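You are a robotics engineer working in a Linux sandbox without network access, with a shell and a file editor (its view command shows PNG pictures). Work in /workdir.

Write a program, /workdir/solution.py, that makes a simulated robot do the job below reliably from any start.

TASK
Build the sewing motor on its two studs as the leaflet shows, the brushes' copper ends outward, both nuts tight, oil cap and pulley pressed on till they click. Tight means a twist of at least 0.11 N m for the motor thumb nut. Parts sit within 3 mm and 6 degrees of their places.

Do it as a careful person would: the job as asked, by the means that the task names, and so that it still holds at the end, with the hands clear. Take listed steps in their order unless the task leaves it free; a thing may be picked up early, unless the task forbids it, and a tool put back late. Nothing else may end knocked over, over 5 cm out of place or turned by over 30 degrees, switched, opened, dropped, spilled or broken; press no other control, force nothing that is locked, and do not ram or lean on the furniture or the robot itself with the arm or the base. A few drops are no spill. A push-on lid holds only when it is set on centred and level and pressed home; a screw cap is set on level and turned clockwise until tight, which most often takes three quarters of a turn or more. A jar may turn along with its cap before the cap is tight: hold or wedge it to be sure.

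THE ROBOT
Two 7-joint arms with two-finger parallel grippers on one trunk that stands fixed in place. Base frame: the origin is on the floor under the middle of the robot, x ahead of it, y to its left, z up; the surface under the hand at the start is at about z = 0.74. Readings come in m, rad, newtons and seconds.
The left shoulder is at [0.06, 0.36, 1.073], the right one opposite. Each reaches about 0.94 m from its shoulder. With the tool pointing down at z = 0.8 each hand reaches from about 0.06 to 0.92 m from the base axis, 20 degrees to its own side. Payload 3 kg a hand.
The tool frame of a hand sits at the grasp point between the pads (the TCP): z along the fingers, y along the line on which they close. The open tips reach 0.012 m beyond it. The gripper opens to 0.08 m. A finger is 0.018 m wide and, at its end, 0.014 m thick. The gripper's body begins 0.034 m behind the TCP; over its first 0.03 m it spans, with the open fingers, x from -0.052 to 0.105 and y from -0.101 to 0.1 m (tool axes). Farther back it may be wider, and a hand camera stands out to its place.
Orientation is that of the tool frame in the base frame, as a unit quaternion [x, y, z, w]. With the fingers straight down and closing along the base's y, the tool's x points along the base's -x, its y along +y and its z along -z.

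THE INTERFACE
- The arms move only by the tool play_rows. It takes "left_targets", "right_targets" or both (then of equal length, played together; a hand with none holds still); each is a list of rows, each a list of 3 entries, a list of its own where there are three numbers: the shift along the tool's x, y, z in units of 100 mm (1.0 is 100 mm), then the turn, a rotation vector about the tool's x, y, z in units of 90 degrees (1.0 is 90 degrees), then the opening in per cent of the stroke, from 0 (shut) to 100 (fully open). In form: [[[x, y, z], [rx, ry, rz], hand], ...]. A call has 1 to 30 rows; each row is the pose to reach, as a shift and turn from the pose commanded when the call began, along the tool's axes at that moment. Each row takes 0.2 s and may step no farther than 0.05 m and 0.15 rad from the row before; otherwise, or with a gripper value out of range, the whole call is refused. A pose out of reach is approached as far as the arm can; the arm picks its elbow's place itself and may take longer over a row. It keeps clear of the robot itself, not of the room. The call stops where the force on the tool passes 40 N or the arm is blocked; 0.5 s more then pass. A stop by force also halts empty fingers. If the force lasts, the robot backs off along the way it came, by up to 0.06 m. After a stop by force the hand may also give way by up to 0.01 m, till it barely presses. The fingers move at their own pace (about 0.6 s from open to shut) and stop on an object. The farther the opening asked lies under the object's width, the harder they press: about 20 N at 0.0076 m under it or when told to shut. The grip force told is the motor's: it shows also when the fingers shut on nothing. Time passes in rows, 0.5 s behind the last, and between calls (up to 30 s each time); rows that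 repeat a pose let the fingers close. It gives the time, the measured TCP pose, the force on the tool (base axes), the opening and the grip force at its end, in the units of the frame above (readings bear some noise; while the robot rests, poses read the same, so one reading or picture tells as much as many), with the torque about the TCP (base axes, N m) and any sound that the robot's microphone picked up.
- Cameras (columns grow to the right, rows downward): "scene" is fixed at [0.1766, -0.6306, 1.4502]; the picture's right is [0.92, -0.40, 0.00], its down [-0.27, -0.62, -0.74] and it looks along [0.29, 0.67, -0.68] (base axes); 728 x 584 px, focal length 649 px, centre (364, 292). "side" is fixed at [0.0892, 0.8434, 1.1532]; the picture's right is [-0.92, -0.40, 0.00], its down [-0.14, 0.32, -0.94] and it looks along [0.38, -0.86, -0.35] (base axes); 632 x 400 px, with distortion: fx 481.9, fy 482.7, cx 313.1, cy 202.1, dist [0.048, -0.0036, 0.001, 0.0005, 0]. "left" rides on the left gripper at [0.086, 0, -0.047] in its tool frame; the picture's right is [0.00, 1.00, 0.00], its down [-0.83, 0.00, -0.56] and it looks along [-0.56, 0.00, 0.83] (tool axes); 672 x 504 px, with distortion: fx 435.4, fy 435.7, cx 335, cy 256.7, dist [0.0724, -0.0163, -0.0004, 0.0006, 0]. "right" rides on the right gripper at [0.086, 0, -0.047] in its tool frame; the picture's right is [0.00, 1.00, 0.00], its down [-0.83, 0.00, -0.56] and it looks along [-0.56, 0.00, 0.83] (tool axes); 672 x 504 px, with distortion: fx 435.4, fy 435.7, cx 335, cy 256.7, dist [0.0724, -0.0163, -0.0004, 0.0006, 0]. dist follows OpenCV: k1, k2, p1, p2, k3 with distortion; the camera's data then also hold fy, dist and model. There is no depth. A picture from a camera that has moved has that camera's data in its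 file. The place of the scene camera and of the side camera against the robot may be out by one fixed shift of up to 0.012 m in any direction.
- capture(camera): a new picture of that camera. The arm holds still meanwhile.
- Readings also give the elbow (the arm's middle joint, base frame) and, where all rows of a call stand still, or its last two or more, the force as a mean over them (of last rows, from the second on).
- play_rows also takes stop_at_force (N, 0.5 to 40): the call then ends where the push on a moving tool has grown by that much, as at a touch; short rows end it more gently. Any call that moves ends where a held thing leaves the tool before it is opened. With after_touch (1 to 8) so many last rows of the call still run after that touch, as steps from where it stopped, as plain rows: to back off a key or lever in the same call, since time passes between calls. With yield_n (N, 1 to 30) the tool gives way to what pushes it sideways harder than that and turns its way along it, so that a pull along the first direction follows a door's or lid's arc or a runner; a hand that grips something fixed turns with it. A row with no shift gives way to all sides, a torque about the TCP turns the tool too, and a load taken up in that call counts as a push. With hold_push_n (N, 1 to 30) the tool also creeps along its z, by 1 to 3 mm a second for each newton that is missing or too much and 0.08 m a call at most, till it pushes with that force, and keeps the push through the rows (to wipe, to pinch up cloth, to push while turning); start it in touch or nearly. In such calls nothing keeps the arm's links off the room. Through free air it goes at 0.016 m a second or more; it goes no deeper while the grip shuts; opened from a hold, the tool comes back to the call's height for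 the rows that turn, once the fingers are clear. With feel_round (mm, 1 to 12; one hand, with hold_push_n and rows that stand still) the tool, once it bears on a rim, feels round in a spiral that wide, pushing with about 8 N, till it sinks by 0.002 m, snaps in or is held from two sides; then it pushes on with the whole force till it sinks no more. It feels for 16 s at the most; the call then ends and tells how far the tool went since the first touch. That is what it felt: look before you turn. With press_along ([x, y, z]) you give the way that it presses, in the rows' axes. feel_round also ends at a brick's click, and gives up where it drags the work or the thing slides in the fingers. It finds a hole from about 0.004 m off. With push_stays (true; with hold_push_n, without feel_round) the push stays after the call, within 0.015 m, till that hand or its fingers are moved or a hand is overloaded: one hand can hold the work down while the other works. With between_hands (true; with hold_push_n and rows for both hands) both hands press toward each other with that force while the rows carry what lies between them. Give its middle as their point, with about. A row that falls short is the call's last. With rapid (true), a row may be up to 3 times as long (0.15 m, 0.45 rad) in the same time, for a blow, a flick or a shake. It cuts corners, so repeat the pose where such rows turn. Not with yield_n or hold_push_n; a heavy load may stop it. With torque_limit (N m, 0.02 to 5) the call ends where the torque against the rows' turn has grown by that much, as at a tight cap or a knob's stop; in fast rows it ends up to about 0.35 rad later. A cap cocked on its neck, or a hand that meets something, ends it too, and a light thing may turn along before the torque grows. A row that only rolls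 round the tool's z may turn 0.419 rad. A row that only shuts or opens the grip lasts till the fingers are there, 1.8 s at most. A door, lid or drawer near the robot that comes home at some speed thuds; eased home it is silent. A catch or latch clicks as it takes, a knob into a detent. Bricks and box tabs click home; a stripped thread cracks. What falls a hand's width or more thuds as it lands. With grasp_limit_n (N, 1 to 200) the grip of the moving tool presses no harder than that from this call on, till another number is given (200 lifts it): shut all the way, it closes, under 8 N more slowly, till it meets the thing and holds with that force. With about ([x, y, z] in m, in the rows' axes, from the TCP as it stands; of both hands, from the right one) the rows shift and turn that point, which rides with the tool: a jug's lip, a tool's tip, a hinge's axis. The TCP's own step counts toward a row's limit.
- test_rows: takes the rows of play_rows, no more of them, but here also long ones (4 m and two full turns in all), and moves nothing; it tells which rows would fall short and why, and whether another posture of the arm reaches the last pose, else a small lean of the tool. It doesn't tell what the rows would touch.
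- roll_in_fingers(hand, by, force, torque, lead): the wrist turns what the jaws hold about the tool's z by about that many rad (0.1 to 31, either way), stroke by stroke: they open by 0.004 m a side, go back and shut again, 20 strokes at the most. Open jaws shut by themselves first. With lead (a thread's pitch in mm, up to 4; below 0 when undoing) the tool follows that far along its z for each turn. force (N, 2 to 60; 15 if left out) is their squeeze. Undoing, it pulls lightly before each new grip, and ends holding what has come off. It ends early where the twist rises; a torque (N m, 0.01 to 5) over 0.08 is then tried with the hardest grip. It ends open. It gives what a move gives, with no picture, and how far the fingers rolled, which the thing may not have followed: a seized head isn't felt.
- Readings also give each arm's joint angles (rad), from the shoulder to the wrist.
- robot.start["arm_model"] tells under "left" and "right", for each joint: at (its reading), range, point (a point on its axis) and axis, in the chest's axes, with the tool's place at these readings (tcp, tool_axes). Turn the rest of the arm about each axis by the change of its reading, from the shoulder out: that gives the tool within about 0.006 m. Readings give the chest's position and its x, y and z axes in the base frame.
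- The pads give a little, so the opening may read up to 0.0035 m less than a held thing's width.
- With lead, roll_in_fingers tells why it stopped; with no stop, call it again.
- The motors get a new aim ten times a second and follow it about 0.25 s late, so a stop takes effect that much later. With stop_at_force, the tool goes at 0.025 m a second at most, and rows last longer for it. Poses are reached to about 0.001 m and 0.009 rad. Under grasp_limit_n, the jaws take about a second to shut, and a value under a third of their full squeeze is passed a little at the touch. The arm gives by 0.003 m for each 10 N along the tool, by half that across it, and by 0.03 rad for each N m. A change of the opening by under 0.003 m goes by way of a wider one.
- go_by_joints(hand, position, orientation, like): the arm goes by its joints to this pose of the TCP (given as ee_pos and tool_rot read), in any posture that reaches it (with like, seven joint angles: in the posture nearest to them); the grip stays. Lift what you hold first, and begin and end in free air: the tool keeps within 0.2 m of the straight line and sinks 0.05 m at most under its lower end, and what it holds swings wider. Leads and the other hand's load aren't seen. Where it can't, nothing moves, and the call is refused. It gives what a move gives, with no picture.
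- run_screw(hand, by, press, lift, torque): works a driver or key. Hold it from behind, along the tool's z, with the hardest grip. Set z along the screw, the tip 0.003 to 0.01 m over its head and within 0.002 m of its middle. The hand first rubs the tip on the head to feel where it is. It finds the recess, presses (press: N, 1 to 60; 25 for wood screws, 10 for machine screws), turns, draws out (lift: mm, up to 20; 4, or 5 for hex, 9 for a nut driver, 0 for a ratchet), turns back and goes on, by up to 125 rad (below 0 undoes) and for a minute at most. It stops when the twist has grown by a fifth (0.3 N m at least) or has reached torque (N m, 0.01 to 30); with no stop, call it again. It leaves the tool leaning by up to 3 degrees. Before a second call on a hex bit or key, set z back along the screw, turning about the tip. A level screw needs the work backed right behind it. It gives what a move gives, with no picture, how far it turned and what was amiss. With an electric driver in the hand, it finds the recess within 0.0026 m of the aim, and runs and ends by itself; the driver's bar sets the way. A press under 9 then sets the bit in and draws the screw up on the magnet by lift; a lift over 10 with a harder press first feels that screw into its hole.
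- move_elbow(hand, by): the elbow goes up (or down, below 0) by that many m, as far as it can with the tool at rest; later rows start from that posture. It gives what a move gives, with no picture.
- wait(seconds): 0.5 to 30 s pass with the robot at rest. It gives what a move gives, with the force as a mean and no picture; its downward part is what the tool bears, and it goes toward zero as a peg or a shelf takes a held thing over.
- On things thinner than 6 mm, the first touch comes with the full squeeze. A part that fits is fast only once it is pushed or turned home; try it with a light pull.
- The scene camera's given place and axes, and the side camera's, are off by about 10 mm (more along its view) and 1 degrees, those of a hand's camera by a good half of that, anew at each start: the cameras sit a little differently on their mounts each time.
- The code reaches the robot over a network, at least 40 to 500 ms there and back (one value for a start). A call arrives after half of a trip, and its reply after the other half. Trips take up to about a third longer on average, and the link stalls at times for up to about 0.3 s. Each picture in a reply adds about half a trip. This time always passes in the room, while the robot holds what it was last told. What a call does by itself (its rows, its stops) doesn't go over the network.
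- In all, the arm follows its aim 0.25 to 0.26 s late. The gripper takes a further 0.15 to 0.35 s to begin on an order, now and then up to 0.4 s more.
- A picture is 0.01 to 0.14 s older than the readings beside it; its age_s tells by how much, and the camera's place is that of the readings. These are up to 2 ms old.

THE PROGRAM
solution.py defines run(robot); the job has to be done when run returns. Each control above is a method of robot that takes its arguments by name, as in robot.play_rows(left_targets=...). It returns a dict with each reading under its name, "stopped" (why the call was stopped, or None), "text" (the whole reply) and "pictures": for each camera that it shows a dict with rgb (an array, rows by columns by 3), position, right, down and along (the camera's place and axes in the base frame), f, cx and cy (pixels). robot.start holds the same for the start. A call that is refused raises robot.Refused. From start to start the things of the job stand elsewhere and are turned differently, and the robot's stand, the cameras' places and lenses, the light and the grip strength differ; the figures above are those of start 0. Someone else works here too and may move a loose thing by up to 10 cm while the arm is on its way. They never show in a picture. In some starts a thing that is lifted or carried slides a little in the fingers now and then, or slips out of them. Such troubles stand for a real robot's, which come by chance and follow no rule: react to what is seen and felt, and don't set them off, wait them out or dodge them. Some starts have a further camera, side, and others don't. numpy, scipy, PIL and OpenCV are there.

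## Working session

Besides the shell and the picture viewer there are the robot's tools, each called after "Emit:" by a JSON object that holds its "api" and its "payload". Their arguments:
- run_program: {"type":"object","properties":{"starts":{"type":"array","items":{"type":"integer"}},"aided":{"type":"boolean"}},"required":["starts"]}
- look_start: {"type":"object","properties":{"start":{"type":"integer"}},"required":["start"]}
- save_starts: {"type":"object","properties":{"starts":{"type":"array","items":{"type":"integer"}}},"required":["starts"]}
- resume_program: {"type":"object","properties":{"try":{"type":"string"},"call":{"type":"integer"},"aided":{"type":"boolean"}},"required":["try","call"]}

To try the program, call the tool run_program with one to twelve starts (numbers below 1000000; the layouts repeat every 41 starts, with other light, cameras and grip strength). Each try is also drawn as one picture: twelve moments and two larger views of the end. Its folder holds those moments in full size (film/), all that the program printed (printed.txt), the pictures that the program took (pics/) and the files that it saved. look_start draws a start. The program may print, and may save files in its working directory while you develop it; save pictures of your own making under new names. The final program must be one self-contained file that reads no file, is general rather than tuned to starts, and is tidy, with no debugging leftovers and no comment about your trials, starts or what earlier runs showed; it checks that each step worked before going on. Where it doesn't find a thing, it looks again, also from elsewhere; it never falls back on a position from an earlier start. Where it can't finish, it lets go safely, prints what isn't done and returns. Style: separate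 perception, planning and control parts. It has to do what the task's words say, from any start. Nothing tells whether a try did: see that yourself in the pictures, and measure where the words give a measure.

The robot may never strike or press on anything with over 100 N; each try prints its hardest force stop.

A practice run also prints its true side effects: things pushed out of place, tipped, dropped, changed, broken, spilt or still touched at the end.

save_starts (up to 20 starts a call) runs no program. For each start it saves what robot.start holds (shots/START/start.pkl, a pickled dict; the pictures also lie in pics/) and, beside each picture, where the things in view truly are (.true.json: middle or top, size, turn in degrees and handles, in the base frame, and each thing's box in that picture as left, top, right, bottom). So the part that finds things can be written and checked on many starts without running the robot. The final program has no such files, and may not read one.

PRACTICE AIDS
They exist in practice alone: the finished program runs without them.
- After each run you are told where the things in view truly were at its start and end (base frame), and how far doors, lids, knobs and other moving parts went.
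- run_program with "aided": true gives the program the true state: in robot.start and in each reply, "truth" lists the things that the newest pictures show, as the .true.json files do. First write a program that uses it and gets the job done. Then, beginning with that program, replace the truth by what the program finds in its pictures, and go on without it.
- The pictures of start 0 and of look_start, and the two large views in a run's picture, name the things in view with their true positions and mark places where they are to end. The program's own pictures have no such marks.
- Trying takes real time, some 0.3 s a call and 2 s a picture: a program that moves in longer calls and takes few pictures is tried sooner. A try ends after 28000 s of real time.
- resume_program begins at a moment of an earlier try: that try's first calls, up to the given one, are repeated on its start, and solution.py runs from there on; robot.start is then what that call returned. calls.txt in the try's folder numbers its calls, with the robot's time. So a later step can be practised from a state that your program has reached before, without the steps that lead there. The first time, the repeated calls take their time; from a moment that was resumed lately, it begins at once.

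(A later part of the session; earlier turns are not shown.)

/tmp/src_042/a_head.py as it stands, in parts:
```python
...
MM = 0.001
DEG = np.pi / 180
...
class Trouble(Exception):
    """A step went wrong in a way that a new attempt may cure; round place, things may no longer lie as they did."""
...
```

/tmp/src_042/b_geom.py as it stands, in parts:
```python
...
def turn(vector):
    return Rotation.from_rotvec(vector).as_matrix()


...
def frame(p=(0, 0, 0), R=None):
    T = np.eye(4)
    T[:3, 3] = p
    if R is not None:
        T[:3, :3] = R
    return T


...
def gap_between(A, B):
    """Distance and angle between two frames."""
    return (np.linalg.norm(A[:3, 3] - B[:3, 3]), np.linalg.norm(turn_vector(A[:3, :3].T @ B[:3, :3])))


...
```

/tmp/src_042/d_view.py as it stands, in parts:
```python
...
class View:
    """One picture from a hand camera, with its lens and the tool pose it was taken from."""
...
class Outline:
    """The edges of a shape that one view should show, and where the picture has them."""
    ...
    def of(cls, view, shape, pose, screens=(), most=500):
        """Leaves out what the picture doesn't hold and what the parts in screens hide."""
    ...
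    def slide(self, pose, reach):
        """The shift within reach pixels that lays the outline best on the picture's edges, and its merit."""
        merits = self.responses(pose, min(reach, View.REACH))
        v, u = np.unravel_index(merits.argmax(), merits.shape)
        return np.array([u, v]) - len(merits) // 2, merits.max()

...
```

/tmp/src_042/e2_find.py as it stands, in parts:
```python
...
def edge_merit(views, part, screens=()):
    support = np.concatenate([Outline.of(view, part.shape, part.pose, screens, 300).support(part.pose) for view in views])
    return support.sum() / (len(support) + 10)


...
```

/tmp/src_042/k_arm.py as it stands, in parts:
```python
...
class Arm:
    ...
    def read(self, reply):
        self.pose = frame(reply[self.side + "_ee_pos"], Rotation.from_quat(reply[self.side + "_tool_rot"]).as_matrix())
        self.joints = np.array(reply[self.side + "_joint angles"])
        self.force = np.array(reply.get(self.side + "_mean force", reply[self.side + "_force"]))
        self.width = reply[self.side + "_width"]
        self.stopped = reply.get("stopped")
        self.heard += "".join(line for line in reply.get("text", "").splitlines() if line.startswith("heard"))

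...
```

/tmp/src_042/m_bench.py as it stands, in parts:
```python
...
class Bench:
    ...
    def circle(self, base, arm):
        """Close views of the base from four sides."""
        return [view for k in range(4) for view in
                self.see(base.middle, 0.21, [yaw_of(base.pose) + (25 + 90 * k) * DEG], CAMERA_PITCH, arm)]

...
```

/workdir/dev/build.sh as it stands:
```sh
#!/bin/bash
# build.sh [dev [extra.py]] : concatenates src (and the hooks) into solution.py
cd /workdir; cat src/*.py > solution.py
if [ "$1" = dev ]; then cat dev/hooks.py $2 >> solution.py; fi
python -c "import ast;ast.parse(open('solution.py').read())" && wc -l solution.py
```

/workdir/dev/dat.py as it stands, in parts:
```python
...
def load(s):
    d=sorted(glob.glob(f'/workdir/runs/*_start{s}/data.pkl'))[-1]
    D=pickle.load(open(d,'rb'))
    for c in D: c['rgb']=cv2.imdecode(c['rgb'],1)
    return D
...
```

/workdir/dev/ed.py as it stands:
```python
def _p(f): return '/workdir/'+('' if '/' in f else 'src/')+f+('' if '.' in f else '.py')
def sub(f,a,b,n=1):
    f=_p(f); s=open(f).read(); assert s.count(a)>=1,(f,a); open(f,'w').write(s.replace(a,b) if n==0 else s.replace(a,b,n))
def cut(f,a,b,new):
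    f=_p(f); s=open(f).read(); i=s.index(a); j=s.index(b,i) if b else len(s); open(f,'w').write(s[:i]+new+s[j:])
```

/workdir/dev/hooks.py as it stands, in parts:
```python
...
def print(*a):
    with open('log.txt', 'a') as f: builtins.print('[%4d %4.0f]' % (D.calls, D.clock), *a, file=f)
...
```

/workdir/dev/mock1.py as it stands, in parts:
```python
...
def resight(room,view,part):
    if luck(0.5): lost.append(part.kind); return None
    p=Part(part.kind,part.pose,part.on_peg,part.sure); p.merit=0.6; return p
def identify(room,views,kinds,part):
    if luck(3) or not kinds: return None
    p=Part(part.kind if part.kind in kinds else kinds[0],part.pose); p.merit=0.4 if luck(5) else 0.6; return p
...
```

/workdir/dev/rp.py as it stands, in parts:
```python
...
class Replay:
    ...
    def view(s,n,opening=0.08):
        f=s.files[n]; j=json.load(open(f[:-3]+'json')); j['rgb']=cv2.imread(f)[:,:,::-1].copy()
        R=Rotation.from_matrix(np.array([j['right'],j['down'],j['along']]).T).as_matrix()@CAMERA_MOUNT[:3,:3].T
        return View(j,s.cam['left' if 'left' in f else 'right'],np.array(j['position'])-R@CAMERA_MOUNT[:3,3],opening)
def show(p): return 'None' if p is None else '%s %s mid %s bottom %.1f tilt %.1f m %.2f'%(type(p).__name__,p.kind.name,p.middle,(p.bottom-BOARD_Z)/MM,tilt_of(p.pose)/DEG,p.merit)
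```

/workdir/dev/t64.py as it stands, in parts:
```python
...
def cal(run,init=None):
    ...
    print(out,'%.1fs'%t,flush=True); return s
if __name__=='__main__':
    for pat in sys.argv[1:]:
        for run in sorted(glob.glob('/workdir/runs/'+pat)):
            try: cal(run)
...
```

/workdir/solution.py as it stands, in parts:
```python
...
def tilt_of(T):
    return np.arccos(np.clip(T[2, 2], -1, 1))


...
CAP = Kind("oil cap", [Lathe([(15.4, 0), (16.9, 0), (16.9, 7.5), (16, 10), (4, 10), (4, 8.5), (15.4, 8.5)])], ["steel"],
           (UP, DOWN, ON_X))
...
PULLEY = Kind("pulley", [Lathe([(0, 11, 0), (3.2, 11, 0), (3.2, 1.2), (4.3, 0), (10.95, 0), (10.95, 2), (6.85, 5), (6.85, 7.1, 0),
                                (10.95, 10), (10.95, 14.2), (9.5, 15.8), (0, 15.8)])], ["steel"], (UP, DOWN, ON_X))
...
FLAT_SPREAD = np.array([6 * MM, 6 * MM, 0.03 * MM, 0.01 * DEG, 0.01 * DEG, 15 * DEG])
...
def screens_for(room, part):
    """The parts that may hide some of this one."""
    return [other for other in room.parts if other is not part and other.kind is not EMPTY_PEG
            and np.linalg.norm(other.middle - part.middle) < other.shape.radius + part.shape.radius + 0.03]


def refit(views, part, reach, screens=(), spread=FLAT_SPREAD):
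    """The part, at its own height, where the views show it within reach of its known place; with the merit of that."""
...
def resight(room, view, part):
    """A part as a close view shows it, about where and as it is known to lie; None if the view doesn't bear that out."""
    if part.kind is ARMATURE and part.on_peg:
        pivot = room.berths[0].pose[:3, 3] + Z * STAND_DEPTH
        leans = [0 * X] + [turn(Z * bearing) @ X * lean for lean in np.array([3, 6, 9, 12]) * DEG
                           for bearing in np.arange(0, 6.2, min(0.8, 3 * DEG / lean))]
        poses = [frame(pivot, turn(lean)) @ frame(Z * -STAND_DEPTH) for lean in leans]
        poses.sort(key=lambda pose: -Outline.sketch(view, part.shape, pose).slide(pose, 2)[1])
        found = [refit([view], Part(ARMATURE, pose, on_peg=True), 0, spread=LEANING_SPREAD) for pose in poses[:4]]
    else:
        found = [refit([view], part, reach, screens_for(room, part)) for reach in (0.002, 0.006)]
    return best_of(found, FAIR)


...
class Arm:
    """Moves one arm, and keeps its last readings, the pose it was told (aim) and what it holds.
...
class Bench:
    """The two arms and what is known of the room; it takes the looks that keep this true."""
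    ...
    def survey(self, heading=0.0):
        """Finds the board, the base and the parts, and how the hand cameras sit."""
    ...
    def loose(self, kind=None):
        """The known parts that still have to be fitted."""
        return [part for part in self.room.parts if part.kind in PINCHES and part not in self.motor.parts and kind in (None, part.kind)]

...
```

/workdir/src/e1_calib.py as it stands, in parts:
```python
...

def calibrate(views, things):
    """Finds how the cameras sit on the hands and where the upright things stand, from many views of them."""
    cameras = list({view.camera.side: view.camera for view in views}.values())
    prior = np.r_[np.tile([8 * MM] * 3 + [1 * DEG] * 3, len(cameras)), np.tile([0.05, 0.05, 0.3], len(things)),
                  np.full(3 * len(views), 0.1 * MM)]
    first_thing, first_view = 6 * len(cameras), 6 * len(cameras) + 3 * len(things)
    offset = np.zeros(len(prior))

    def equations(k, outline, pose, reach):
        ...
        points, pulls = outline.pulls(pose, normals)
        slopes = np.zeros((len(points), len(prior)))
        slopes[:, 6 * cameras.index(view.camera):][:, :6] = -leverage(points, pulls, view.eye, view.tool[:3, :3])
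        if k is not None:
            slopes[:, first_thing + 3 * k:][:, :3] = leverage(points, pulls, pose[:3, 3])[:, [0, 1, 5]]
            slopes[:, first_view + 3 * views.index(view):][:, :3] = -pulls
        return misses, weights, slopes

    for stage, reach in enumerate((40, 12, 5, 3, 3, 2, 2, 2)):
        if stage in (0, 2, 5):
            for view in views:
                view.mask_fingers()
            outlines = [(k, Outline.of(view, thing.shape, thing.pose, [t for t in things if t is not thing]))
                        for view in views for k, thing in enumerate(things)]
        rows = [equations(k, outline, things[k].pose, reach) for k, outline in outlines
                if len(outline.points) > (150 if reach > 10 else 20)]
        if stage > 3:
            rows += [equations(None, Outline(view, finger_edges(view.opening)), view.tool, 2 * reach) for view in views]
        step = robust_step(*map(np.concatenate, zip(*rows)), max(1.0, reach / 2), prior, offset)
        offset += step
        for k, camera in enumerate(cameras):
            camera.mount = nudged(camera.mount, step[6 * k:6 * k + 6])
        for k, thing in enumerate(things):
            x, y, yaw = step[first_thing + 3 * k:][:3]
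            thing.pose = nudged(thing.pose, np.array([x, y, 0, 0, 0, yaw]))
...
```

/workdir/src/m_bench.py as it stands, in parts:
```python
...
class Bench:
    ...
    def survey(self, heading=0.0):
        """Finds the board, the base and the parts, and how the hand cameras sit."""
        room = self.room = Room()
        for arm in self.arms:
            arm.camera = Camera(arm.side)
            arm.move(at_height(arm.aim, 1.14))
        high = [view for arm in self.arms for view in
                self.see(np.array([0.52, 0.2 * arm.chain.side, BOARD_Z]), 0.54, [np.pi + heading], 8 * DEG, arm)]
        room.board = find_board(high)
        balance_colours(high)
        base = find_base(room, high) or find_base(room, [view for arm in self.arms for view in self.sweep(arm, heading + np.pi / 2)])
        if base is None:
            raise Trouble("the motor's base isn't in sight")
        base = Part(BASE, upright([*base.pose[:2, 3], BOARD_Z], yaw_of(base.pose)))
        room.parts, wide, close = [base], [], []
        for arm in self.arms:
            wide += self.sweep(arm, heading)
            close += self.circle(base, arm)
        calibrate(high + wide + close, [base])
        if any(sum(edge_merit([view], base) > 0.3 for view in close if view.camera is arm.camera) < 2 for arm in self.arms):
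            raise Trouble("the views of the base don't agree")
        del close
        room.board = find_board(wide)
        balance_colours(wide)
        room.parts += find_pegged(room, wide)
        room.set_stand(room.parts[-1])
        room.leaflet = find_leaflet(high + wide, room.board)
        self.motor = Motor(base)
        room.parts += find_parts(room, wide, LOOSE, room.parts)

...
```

```bash
cd /workdir; export OMP_NUM_THREADS=1 OPENBLAS_NUM_THREADS=1; python - <<'E'
exec(open('/workdir/dev/ed.py').read())
sub('e1_calib','''def calibrate(views, things):''','''def rough_mount(views, thing):
    """Moves the camera of some close views along its line of sight to where a thing has the size that they show."""
    camera = views[0].camera

    def merit_at(depth):
        camera.mount = start @ frame(Z * depth)
        return sum(outline.slide(thing.pose, View.REACH)[1] for outline in outlines)

    start, outlines = camera.mount, [Outline.of(view, thing.shape, thing.pose) for view in views]
    camera.mount = start @ frame(Z * max(np.arange(-36, 37, 3) * MM, key=merit_at))


def calibrate(views, things):''')
sub('e1_calib','''enumerate((40, 12, 5, 3, 3, 2, 2, 2)):
        if stage in (0, 2, 5):''','''enumerate((View.REACH, 12, 8, 5, 3, 3, 2, 2, 2)):
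        if stage in (0, 2, 6):''')
sub('e1_calib','if stage > 3:','if stage > 4:')
sub('m_bench','''            close += self.circle(base, arm)
        calibrate(high + wide + close, [base])
        if any(sum(edge_merit([view], base) > 0.3 for view in close if view.camera is arm.camera) < 2 for arm in self.arms):
''','''            close.append(self.circle(base, arm))
            if len(close[-1]) < 2:
                raise Trouble("the %s arm doesn't get round the base" % arm.side)
            rough_mount(close[-1], base)
        calibrate(high + wide + sum(close, []), [base])
        if any(sum(edge_merit([view], base) > 0.42 for view in views) < 2 for views in close):
''')
E
cat > dev/t65.py <<'E'
exec(open('/workdir/dev/t64.py').read().split("if __name__")[0])
rng=np.random.default_rng(1); old=calibrate
def calibrate(V,things):
    for c in (V[10:14],V[14:18]): rough_mount(c,things[0])
    old(V,things)
import io,contextlib
for pat in sys.argv[2:]:
    for run in sorted(glob.glob('/workdir/runs/'+pat)):
        s=cal(run); true={h:s.cam[h].mount for h in s.cam}
        for k in range(int(sys.argv[1])):
            e={h:rng.normal(size=6)*np.array([4*MM,4*MM,8*MM,.4*DEG,.4*DEG,.4*DEG])*1.8 for h in true}
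            init={h:true[h]@frame(e[h][:3],turn(e[h][3:])) for h in true}
            f=io.StringIO()
            try:
                with contextlib.redirect_stdout(f): s2=cal(run,init)
            except Exception as x: print('   ERR',repr(x),{h:np.round(e[h][:3]/MM) for h in e}); continue
            for h in true:
                d=gap_between(true[h],s2.cam[h].mount)[0]
                if d>0.3*MM: print('   BAD',h,'%.1f'%(d/MM),{h:np.round(e[h][:3]/MM) for h in e},f.getvalue()[13:-1])
E
(timeout 250 python dev/t65.py 3 '042_*' > /tmp/a.txt 2>&1 & timeout 250 python dev/t65.py 3 '040_*' > /tmp/b.txt 2>&1; wait); cat /tmp/a.txt /tmp/b.txt
```

```text
042_start327 | [ 7.2 -4.2  8.6] [ 0.5 -0.1  0.3] m [0.56 0.51 0.4  0.58] | [-5.2 -2.8  4.5] [-0.4  0.   0.2] m [0.56 0.59 0.55 0.55] 1.8s
   BAD right 1.3 {'left': array([2., 6., 5.]), 'right': array([-4.,  4.,  5.])} | [ 7.2 -4.2  8.6] [ 0.5 -0.1  0.3] m [0.56 0.52 0.4  0.58] | [-5.2 -3.6  5.5] [-0.5  0.   0.2] m [0.55 0.61 0.56 0.54] 1.8s
   BAD right 1.3 {'left': array([-5., -1., -7.]), 'right': array([-6., -2.,  0.])} | [ 7.1 -4.2  8.6] [ 0.5 -0.1  0.3] m [0.56 0.51 0.4  0.58] | [-5.2 -3.5  5.5] [-0.5  0.   0.2] m [0.55 0.61 0.56 0.54] 1.8s
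042_start331 | [-0.1  4.6  6.5] [0.5 0.1 0.1] m [0.57 0.59 0.57 0.65] | [0.6 4.8 6.2] [ 0.1 -0.6  0.1] m [0.55 0.64 0.52 0.52] 1.8s
   BAD right 1.2 {'left': array([4., 6., 5.]), 'right': array([ 6., -8., 13.])} | [-0.1  4.5  6.5] [0.5 0.1 0. ] m [0.57 0.59 0.57 0.65] | [0.6 5.5 5.2] [ 0.1 -0.7  0.1] m [0.52 0.6  0.49 0.47] 1.7s
042_start332 | [-2.7  6.  -0.1] [ 0.1 -0.3  0.1] m [0.55 0.57 0.51 0.58] | [-5.1 -1.9 -9. ] [-0.5 -0.1 -0.4] m [0.62 0.53 0.55 0.54] 1.7s
042_start335 | [-0.3 -0.6 -9.7] [-0.2 -0.  -0. ] m [0.55 0.61 0.47 0.58] | [1.5 4.5 2. ] [ 0.2 -0.2  0.2] m [0.53 0.62 0.59 0.58] 1.8s
042_start336 | [-0.7  0.6  0.2] [-0.3 -0.8  0.1] m [0.59 0.62 0.51 0.59] | [ 0.6 -2.7  5.9] [ 0.4  0.1 -0.1] m [0.57 0.6  0.55 0.62] 2.0s
042_start340 | [-0.5 -3.8  5.3] [ 0.1  0.2 -0.2] m [0.59 0.64 0.56 0.54] | [-0.8 -2.5  9.2] [ 0.1  0.2 -0.4] m [0.58 0.62 0.52 0.65] 2.1s
042_start341 | [-5.8  2.5  1.1] [-0.2  0.1  0.2] m [0.54 0.57 0.53 0.66] | [-0.9 -2.  -6.8] [-0.2 -0.3  0.2] m [0.6  0.6  0.56 0.58] 1.6s
042_start359 | [-5.6 -3.4  7.5] [-0.4 -0.  -0.5] m [0.56 0.6  0.52 0.55] | [-3.4 -0.2 -8.6] [-0.2 -0.7  0.6] m [0.55 0.61 0.48 0.64] 1.7s
042_start360 | [ 6.8  0.9 -7.6] [ 0.5 -0.1  0.1] m [0.59 0.64 0.57 0.6 ] | [-0.5  2.6  2.3] [-0.   0.8  0.5] m [0.55 0.59 0.56 0.63] 1.8s
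042_start362 | [ 3.5 -1.8 -1.6] [0.1 0.  0. ] m [0.49 0.6  0.47 0.57] | [0.7 3.2 5.9] [-0.4 -0.2 -0.1] m [0.51 0.65 0.57 0.62] 1.7s
042_start363 | [ 0.3 -3.6 -0.4] [-0.4 -0.  -0.1] m [0.62 0.63 0.56 0.64] | [ 3.7 -2.4 21.5] [-0.2  0.3  0.5] m [0.57 0.65 0.63 0.58] 1.6s
042_start366 | [-1.   5.1 -2.9] [ 0.  -0.4 -0.2] m [0.57 0.59 0.53 0.67] | [4.1 1.3 4.1] [-0.3 -0.   0.7] m [0.57 0.61 0.56 0.61] 1.6s
040_start295 | [3.2 8.3 2. ] [0.5 0.6 0.1] m [0.61 0.67 0.49 0.63] | [-2.8  3.4  6. ] [0.6 0.6 0. ] m [0.51 0.58 0.52 0.61] 1.8s
040_start296 | [ 0.4 -0.3 -0.8] [ 1.  -0.   0.2] m [0.49 0.57 0.47 0.59] | [ 1.5  2.5 -7.6] [-0.2 -0.1 -0.1] m [0.57 0.57 0.63 0.56] 1.8s
   BAD left 0.5 {'left': array([4., 6., 5.]), 'right': array([ 6., -8., 13.])} | [ 0.5 -0.6 -0.4] [ 0.9 -0.1  0.2] m [0.47 0.55 0.45 0.57] | [ 1.5  2.6 -7.6] [-0.2 -0.1 -0.1] m [0.57 0.57 0.63 0.56] 1.6s
   BAD left 0.4 {'left': array([  0.,   2., -14.]), 'right': array([  2.,   5., -24.])} | [ 0.5 -0.5 -0.5] [ 0.9 -0.1  0.2] m [0.47 0.56 0.46 0.58] | [ 1.5  2.5 -7.6] [-0.2 -0.1 -0.1] m [0.57 0.57 0.63 0.56] 1.7s
040_start297 | [0.8 0.7 1.2] [-0.5 -0.2  0. ] m [0.56 0.57 0.54 0.68] | [-5.9  1.6  0. ] [-0.5 -0.3 -0.4] m [0.51 0.61 0.5  0.57] 1.7s
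040_start301 | [ 0.9 -3.4 -7.3] [-0.3  0.2 -0.4] m [0.6  0.56 0.52 0.61] | [ 3.6 -4.1 -3.2] [0.8 0.4 0.8] m [0.57 0.55 0.54 0.52] 1.8s
040_start303 | [  5.    3.7 -16.1] [-0.2 -0.3  0.6] m [0.53 0.57 0.46 0.53] | [ 4.  -4.5 -3.9] [-0.1 -0.   0.6] m [0.57 0.57 0.56 0.56] 2.0s
040_start306 | [-4.6 -2.4  3.7] [ 0.   0.2 -0.1] m [0.54 0.61 0.53 0.56] | [ 3.7  5.8 -3.2] [-0.5 -0.  -0.3] m [0.59 0.65 0.59 0.58] 1.8s
040_start311 | [ -3.1  -0.1 -13.7] [ 0.3 -0.1 -0.6] m [0.58 0.56 0.57 0.61] | [-2.7  3.6  7.6] [-0.5  0.5  0.3] m [0.54 0.58 0.53 0.55] 1.8s
040_start312 | [ 4.1 -2.5  0.5] [0.2 0.1 0. ] m [0.5  0.61 0.43 0.56] | [ 3.3  0.1 -4.4] [0.1 0.1 0.1] m [0.63 0.68 0.57 0.57] 1.9s
040_start313 | [10.1 -0.6 -4.9] [ 0.2 -0.   0.4] m [0.59 0.63 0.52 0.62] | [-4.6 -4.5  1.5] [-0.2 -0.4  0.1] m [0.55 0.63 0.59 0.57] 1.7s
   BAD left 0.4 {'left': array([-4., -1., -7.]), 'right': array([10.,  0.,  5.])} | [10.1 -0.8 -4.5] [ 0.2 -0.   0.3] m [0.6  0.64 0.52 0.61] | [-4.6 -4.5  1.5] [-0.2 -0.4  0.1] m [0.55 0.63 0.59 0.57] 1.8s
   BAD left 0.8 {'left': array([-5., -6., -5.]), 'right': array([-12.,  10.,  -1.])} | [10.1 -1.  -4.3] [ 0.2 -0.   0.3] m [0.6  0.64 0.53 0.6 ] | [-4.6 -4.5  1.5] [-0.2 -0.4  0.1] m [0.55 0.63 0.59 0.56] 1.7s
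040_start314 | [-1.9 -0.   5.4] [-0.8  0.5 -0.3] m [0.53 0.61 0.53 0.55] | [ 0.6 -1.5  9.3] [0.1 0.1 0.1] m [0.55 0.65 0.59 0.61] 1.8s
040_start316 | [-2.7  2.8 15.2] [ 0.5  0.4 -0.3] m [0.56 0.65 0.58 0.55] | [-5.5  3.6  7.8] [0.9 0.  0.1] m [0.54 0.65 0.57 0.57] 1.8s
040_start317 | [-0.3 -0.7  0. ] [ 0.2 -0.2 -0.5] m [0.58 0.57 0.51 0.52] | [-1.2  1.8 -2. ] [ 0.5 -0.3 -0.5] m [0.6  0.61 0.55 0.62] 1.7s
   BAD right 0.5 {'left': array([  1.,   2., -12.]), 'right': array([ -3.,  14., -23.])} | [-0.3 -0.7  0. ] [ 0.2 -0.2 -0.5] m [0.58 0.57 0.5  0.52] | [-1.2  2.2 -2.5] [ 0.6 -0.4 -0.5] m [0.59 0.61 0.55 0.61] 1.7s
   BAD right 0.5 {'left': array([-1.,  0., -3.]), 'right': array([ 7., -4.,  4.])} | [-0.3 -0.7  0. ] [ 0.2 -0.2 -0.5] m [0.58 0.57 0.51 0.52] | [-1.2  2.1 -2.5] [ 0.6 -0.4 -0.5] m [0.59 0.61 0.55 0.61] 1.6s
```

```bash
cd /workdir; export OMP_NUM_THREADS=1 OPENBLAS_NUM_THREADS=1; python - <<'E'
exec(open('/workdir/dev/ed.py').read())
sub('e1_calib','(View.REACH, 12, 8, 5, 3, 3, 2, 2, 2)','(View.REACH, 12, 8, 5, 3, 3, 3, 3, 2, 2, 2, 2)')
E
(timeout 100 python dev/t65.py 3 042_start327 042_start331 040_start313 040_start317 > /tmp/a.txt 2>&1 &) ; cat > dev/tcp.py <<'E'
import json,glob,numpy as np,os,sys
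from PIL import Image,ImageDraw
d=glob.glob('/workdir/runs/'+sys.argv[1])[0]+'/pics/'; a,b=int(sys.argv[2]),int(sys.argv[3])
fs=sorted([f for f in glob.glob(d+'*.png') if a<=int(os.path.basename(f).split('_')[0])<=b],key=lambda f:int(os.path.basename(f).split('_')[0]))
out=[]
for f in fs:
    j=json.load(open(f[:-3]+'json')); r,dn,al=[np.array(j[k]) for k in('right','down','along')]
    tz=-0.5618*dn+0.8273*al; tx=-0.8273*dn-0.5618*al; tcp=np.array(j['position'])-0.086*tx+0.047*tz
    out.append('%s %.0f,%.0f,%.0f t%.0f'%(os.path.basename(f).replace('_left.png','L').replace('_right.png','R'),*(tcp*1000),np.degrees(np.arccos(min(1,-tz[2])))))
print(' | '.join(out))
if len(sys.argv)>4:
    fs=fs[:20]; S=Image.new('RGB',(5*380,-(-len(fs)//5)*285))
    for k,f in enumerate(fs):
        im=Image.open(f).resize((380,285)); ImageDraw.Draw(im).text((5,5),out[k],fill=(255,255,0)); S.paste(im,(k%5*380,k//5*285))
    S.save(sys.argv[4])
E
python dev/tcp.py 042_start360 790 1400; echo; python dev/tcp.py 042_start340 380 700; tail -8 runs/042_start340/calls.txt
```

```text
796R 763,-226,834 t4 | 799R 748,-217,833 t4 | 804R 431,-38,818 t0 | 810R 431,-38,769 t0 | 815R 579,61,943 t0 | 819R 578,62,918 t0 | 822R 578,62,918 t0 | 826R 579,62,909 t0 | 877R 576,73,988 t1 | 880R 540,27,1001 t9 | 883R 602,56,989 t1 | 887R 598,66,943 t0 | 892R 598,66,904 t0 | 931R 594,76,988 t1 | 937R 759,-219,805 t0 | 945R 758,-262,985 t34 | 948R 748,-217,834 t4 | 951R 763,-226,834 t4 | 955R 758,-217,804 t0 | 962R 758,-217,754 t1 | 968R 610,-158,807 t1 | 976R 617,-167,846 t4 | 979R 602,-158,846 t4 | 984R 651,-169,803 t47 | 990R 619,-160,769 t47 | 996R 558,-199,812 t29 | 1004R 562,-198,848 t4 | 1007R 547,-207,848 t4 | 1015L 525,-204,811 t29 | 1021L 548,-198,768 t29 | 1027L 577,262,810 t47 | 1035L 561,261,844 t4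 | 1038L 576,270,844 t4 | 1042L 575,261,818 t0 | 1052L 574,261,768 t0 | 1057L 549,48,941 t0 | 1061L 547,46,916 t0 | 1064L 549,48,916 t0 | 1069L 548,47,908 t0 | 1129L 550,49,943 t0 | 1134L 408,-194,838 t4 | 1137L 389,-189,838 t4 | 1141L 396,-201,808 t0 | 1148L 396,-200,757 t0 | 1153L 569,54,942 t0 | 1157L 571,54,920 t0 | 1163L 571,55,936 t0

385R 336,-5,818 t29 | 391R 337,-27,774 t29 | 397R 460,193,848 t61 | 408R 464,195,916 t0 | 411R 466,196,917 t1 | 414R 467,195,916 t0 | 417R 467,196,916 t0 | 426R 467,196,866 t1 | 431R 479,-23,1037 t0 | 435R 478,-23,968 t0 | 438R 479,-23,967 t0 | 443R 478,-23,934 t0 | 449R 410,-187,821 t0 | 456R 411,-185,771 t0 | 461R 478,-23,938 t0 | 465R 363,210,807 t4 | 473R 351,191,858 t4 | 476R 384,210,859 t4 | 481R 364,212,817 t0 | 487R 363,212,766 t0 | 492R 479,-23,938 t1 | 496R 478,-22,918 t0 | 499R 478,-23,917 t0 | 502R 478,-24,918 t0 | 505R 478,-23,918 t0 | 513R 478,-23,914 t1 | 519R 408,-256,827 t0 | 528R 410,-255,774 t0 | 533R 478,-23,938 t0 | 537R 480,-22,916 t0 | 540R 479,-23,916 t0 | 548R 477,-24,921 t0 | 553R 481,-248,829 t0 | 561R 482,-248,779 t0 | 566R 478,-25,952 t0 | 570R 478,-23,927 t0 | 574R 477,-25,926 t0 | 583R 477,-23,922 t0 | 590L 365,-319,821 t0 | 599L 366,-319,772 t0 | 604L 478,-23,944 t0 | 608L 479,-23,923 t0 | 611L 479,-21,924 t0 | 614L 480,-22,924 t0 | 625L 477,-22,936 t0 | 630L 330,-246,820 t0 | 639L 330,-246,770 t0 | 643L 478,-23,937 t0 | 647L 480,-21,898 t0 | 650L 479,-20,899 t0 | 653L 480,-22,899 t0 | 662L 479,-23,930 t0 | 667L 283,-306,833 t19 | 686R 307,-372,859 t19 | 692L 260,-324,803 t20 | 698L 244,-329,756 t20
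978 1361.3 s play_rows
979 1363.1 s play_rows
980 1364.7 s play_rows
981 1365.8 s play_rows
982 1366.9 s wait
983 1366.9 s capture
984 1367.7 s play_rows
985 1371.3 s go_by_joints
```

```bash
cd /workdir; python dev/tcp.py 042_start360 780 955 /tmp/s.png >/dev/null; python dev/tcp.py 042_start340 660 1400; sleep 20; cat /tmp/a.txt
```

```text
662L 479,-23,930 t0 | 667L 283,-306,833 t19 | 686R 307,-372,859 t19 | 692L 260,-324,803 t20 | 698L 244,-329,756 t20 | 704L 323,-170,808 t20 | 713L 322,-151,854 t4 | 716L 341,-169,853 t4 | 720L 321,-169,816 t0 | 730L 320,-170,765 t0 | 735L 478,-23,939 t0 | 739L 478,-23,917 t0 | 742L 477,-24,917 t0 | 751L 476,-23,928 t0 | 756L 330,-370,820 t0 | 762L 330,-370,772 t1 | 766L 502,-13,939 t0 | 770L 502,-12,918 t0 | 773L 503,-13,917 t0 | 776L 504,-11,917 t0 | 779L 503,-12,917 t0 | 782L 502,-12,916 t0 | 785L 502,-13,916 t0 | 790L 501,-14,937 t0 | 796L 330,-310,820 t0 | 802L 330,-309,770 t1 | 806L 454,-33,939 t0 | 810L 452,-35,916 t0 | 813L 453,-33,915 t0 | 816L 453,-34,916 t0 | 821L 452,-32,934 t0 | 826R 573,-417,846 t4 | 829R 559,-421,846 t4 | 832R 453,-150,846 t4 | 838R 448,-133,845 t4 | 842R 453,-141,820 t0 | 849R 453,-141,771 t0 | 855R 503,-14,943 t1 | 859R 501,-14,920 t0 | 863R 501,-13,910 t0 | 924R 502,-14,943 t0 | 928R 564,-414,820 t0 | 934R 564,-413,771 t0 | 940R 455,-33,943 t0 | 944R 457,-32,919 t0 | 948R 456,-32,911 t0 | 1008R 457,-33,945 t0 | 1014R 367,-82,851 t4 | 1020R 342,-74,853 t4 | 1024R 354,-82,821 t0 | 1032R 354,-83,771 t0 | 1037R 480,-22,944 t0 | 1041R 480,-22,924 t0 | 1044R 482,-20,924 t0 | 1047R 481,-22,923 t0 | 1050R 481,-21,924 t0 | 1056R 481,-21,937 t0
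042_start327 | [ 7.1 -4.2  8.6] [ 0.5 -0.1  0.3] m [0.56 0.51 0.39 0.58] | [-5.2 -2.7  4.5] [-0.4  0.   0.2] m [0.56 0.59 0.55 0.56] 1.8s
042_start331 | [-0.1  4.5  6.5] [0.5 0.1 0. ] m [0.57 0.59 0.57 0.65] | [0.6 5.5 5.2] [ 0.1 -0.6  0.1] m [0.52 0.6  0.49 0.45] 1.8s
040_start313 | [10.1 -0.6 -4.8] [ 0.2 -0.   0.4] m [0.59 0.63 0.52 0.62] | [-4.5 -4.3  1.2] [-0.2 -0.4  0.2] m [0.55 0.63 0.59 0.57] 1.8s
   BAD left 1.6 {'left': array([ 6.,  5., -9.]), 'right': array([ 6.,  2., -1.])} | [10.1 -1.5 -3.6] [ 0.1 -0.   0.4] m [0.59 0.63 0.52 0.57] | [-4.5 -4.3  1.2] [-0.2 -0.4  0.2] m [0.55 0.63 0.59 0.57] 1.8s
040_start317 | [-0.3 -0.7  0. ] [ 0.2 -0.2 -0.5] m [0.58 0.57 0.51 0.52] | [-1.2  2.2 -2.5] [ 0.6 -0.4 -0.5] m [0.59 0.61 0.55 0.61] 1.9s
```

View /tmp/s.png

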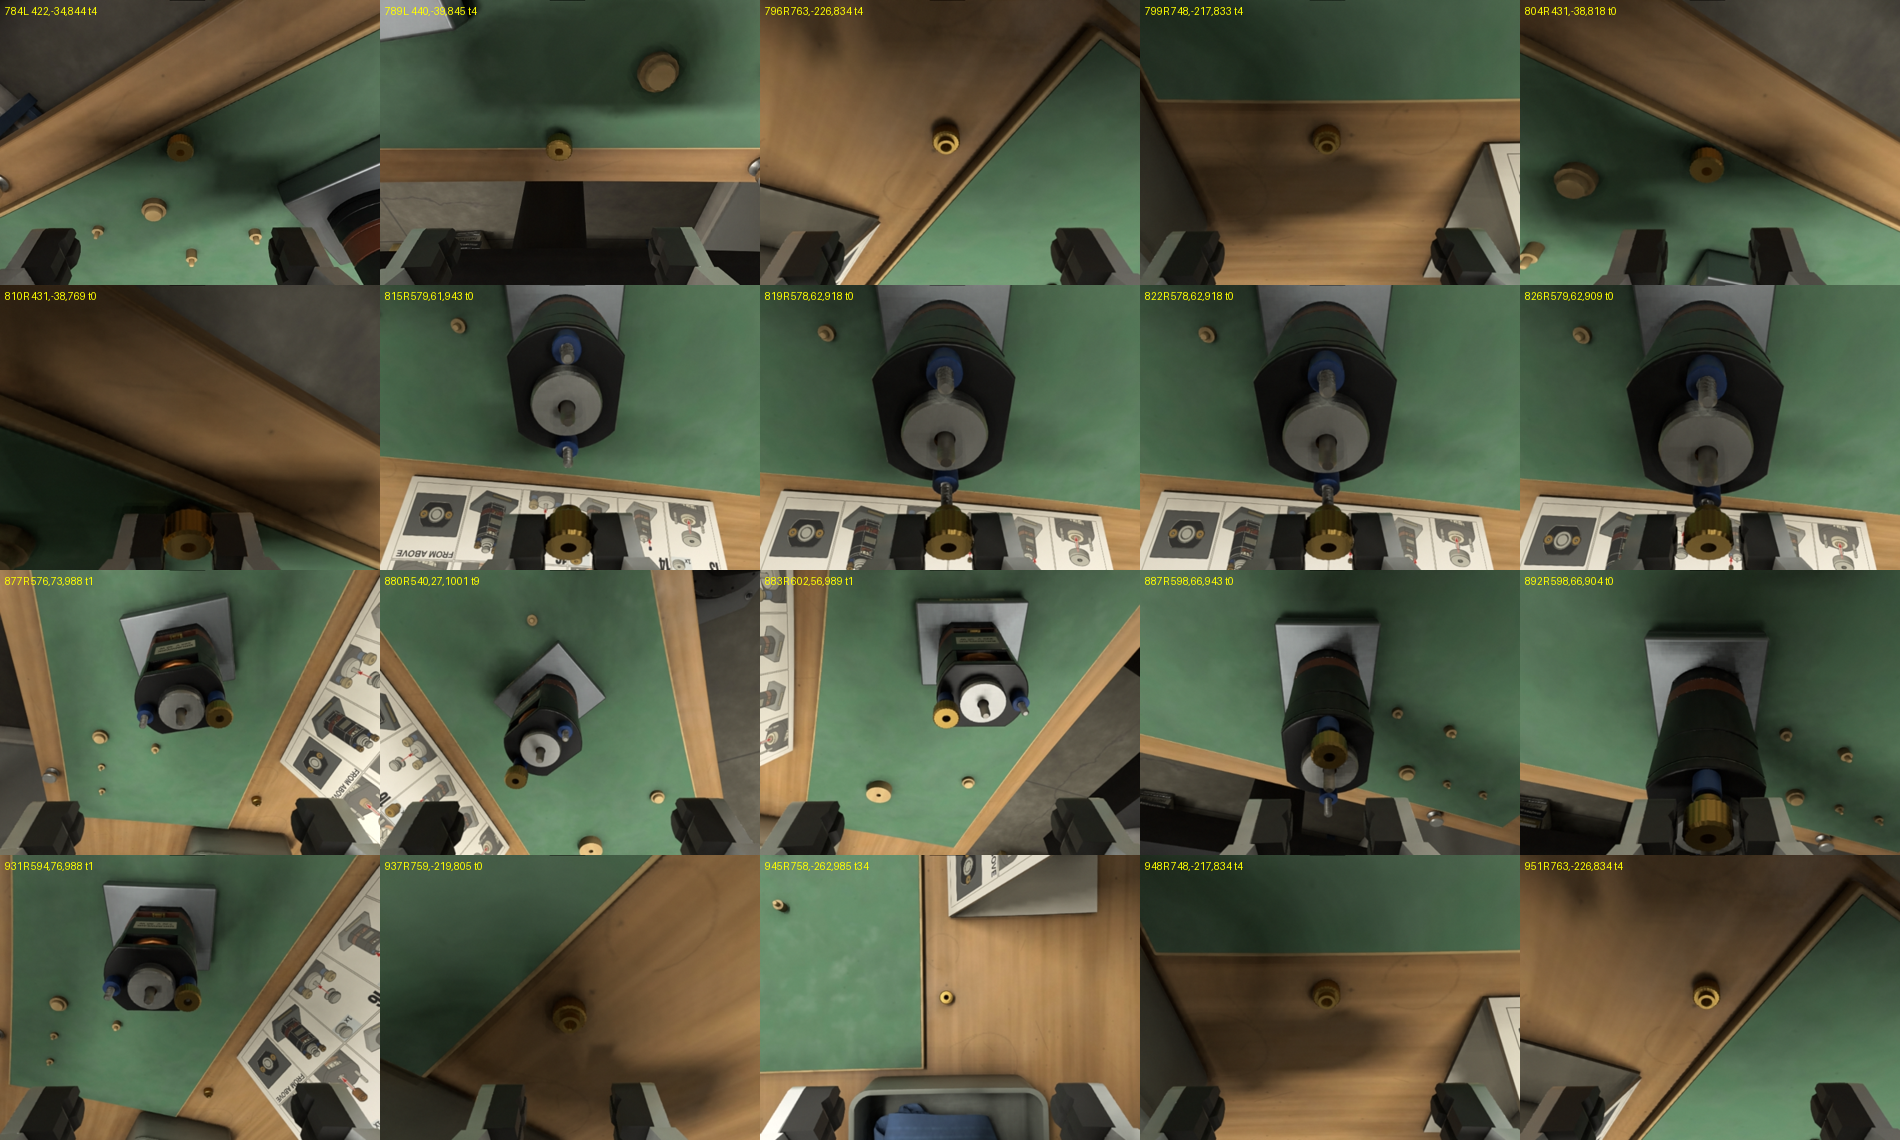

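```bash
cd /workdir; export OMP_NUM_THREADS=1 OPENBLAS_NUM_THREADS=1; python - <<'E'
exec(open('/workdir/dev/ed.py').read())
sub('e1_calib','(View.REACH, 12, 8, 5, 3, 3, 3, 3, 2, 2, 2, 2)','(View.REACH, 12, 8, 5, 3, 3, 2, 2, 2)')
sub('e3_track','''        found = [refit([view], part, reach, screens_for(room, part)) for reach in (0.002, 0.006)]''','''        turning = 1 if part.kind.period else max(np.sin(tilt_of(part.pose)), 0.01)
        found = [refit([view], part, reach, screens_for(room, part), FLAT_SPREAD * [1, 1, 1, 1, 1, turning]) for reach in (0.002, 0.006)]''')
sub('e1_calib','''    camera = views[0].camera

    def merit_at(depth):
        camera.mount = start @ frame(Z * depth)
        return sum(outline.slide(thing.pose, View.REACH)[1] for outline in outlines)

    start, outlines = camera.mount, [Outline.of(view, thing.shape, thing.pose) for view in views]
''','''    camera, start = views[0].camera, views[0].camera.mount
    outlines = [Outline.of(view, thing.shape, thing.pose) for view in views]

    def merit_at(depth):
        camera.mount = start @ frame(Z * depth)
        return sum(outline.slide(thing.pose, View.REACH)[1] for outline in outlines)

''')
E
bash dev/build.sh; python dev/names.py solution.py; cat > dev/t66.py <<'E'
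exec(open('/workdir/dev/rp.py').read())
class R: start=pickle.load(open('/workdir/shots/0/start.pkl','rb'))
s=Replay.__new__(Replay); s.d='/workdir/runs/042_start363/pics/'
s.files={int(os.path.basename(f).split('_')[0]):f for f in glob.glob(s.d+'*.png') if not os.path.basename(f).startswith('000')}; it=iter(sorted(s.files))
b=Bench(R); Arm.move=lambda *a,**k: True
def see(*a,**k): s.cam={a.side:a.camera for a in b.arms}; return [s.view(next(it))]
b.see=see; b.survey()
for p in b.room.parts: print(show(p))
cap=b.loose(CAP)[0]; V=[s.view(n) for n in (789,792)]; cap=identify(b.room,V,[CAP,PULLEY],cap); print(show(cap)); print(show(resight(b.room,s.view(800),cap)))
E
(python dev/mock1.py 45 | tail -2) & python dev/t66.py; wait
```

```text
2988 solution.py
undefined []
unused ['run']
attrs set, never read set()
plan_shift unused {'down'}
edges unused {'eye'}
Part motor base mid [0.3399 0.0165 0.8251] bottom 0.3 tilt 0.0 m 0.00
Part fan mid [ 0.4594 -0.1356  0.7623] bottom 6.0 tilt 0.0 m 0.71
Part thrust washer mid [ 0.4593 -0.2056  0.7628] bottom 9.0 tilt 0.0 m 0.65
Part oil wick mid [0.3802 0.1755 0.7614] bottom 6.0 tilt 0.0 m 0.76
Part oil wick mid [ 0.3795 -0.1967  0.7614] bottom 6.0 tilt 0.0 m 0.75
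Part stud sleeve mid [ 0.3792 -0.2607  0.7609] bottom 4.0 tilt 0.0 m 0.72
Part stud sleeve mid [ 0.3791 -0.3206  0.761 ] bottom 4.0 tilt 0.0 m 0.73
Part armature stand mid [0.5153 0.2444 0.759 ] bottom 0.0 tilt 0.0 m 0.82
Sighting field stack mid [0.5131 0.1743 0.7758] bottom 0.0 tilt 0.0 m 0.70
Sighting brush plate mid [ 0.5587 -0.0036  0.76  ] bottom 0.0 tilt 0.0 m 0.68
Sighting upper shield mid [ 0.3398 -0.3743  0.7643] bottom 0.0 tilt 0.0 m 0.58
Sighting armature mid [ 0.5316 -0.0744  0.7689] bottom 0.0 tilt 90.0 m 0.57
Sighting oil cap mid [ 0.5253 -0.3729  0.757 ] bottom 0.0 tilt 0.0 m 0.69
Sighting bearing bush mid [0.4469 0.0424 0.759 ] bottom 0.0 tilt 0.0 m 0.66
Sighting thumb nut mid [ 0.62   -0.2781  0.759 ] bottom 0.0 tilt 0.0 m 0.65
Sighting bearing bush mid [0.4422 0.2243 0.759 ] bottom 0.0 tilt 0.0 m 0.64
Sighting carbon brush mid [0.5876 0.0869 0.7579] bottom 0.0 tilt 0.0 m 0.63
Sighting carbon brush mid [0.3392 0.1266 0.7579] bottom 0.0 tilt 0.0 m 0.55
Sighting pulley mid [ 0.3005 -0.2325  0.7479] bottom -12.0 tilt 0.0 m 0.51
Sighting thumb nut mid [ 0.3423 -0.2605  0.759 ] bottom 0.0 tilt 0.0 m 0.51
Sighting oil cap mid [ 0.5254 -0.3724  0.757 ] bottom -0.0 tilt 0.0 m 0.67
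Part oil cap mid [ 0.5258 -0.3727  0.757 ] bottom 0.0 tilt 0.0 m 0.71
The motor is built.
45 calls 604 15s
```

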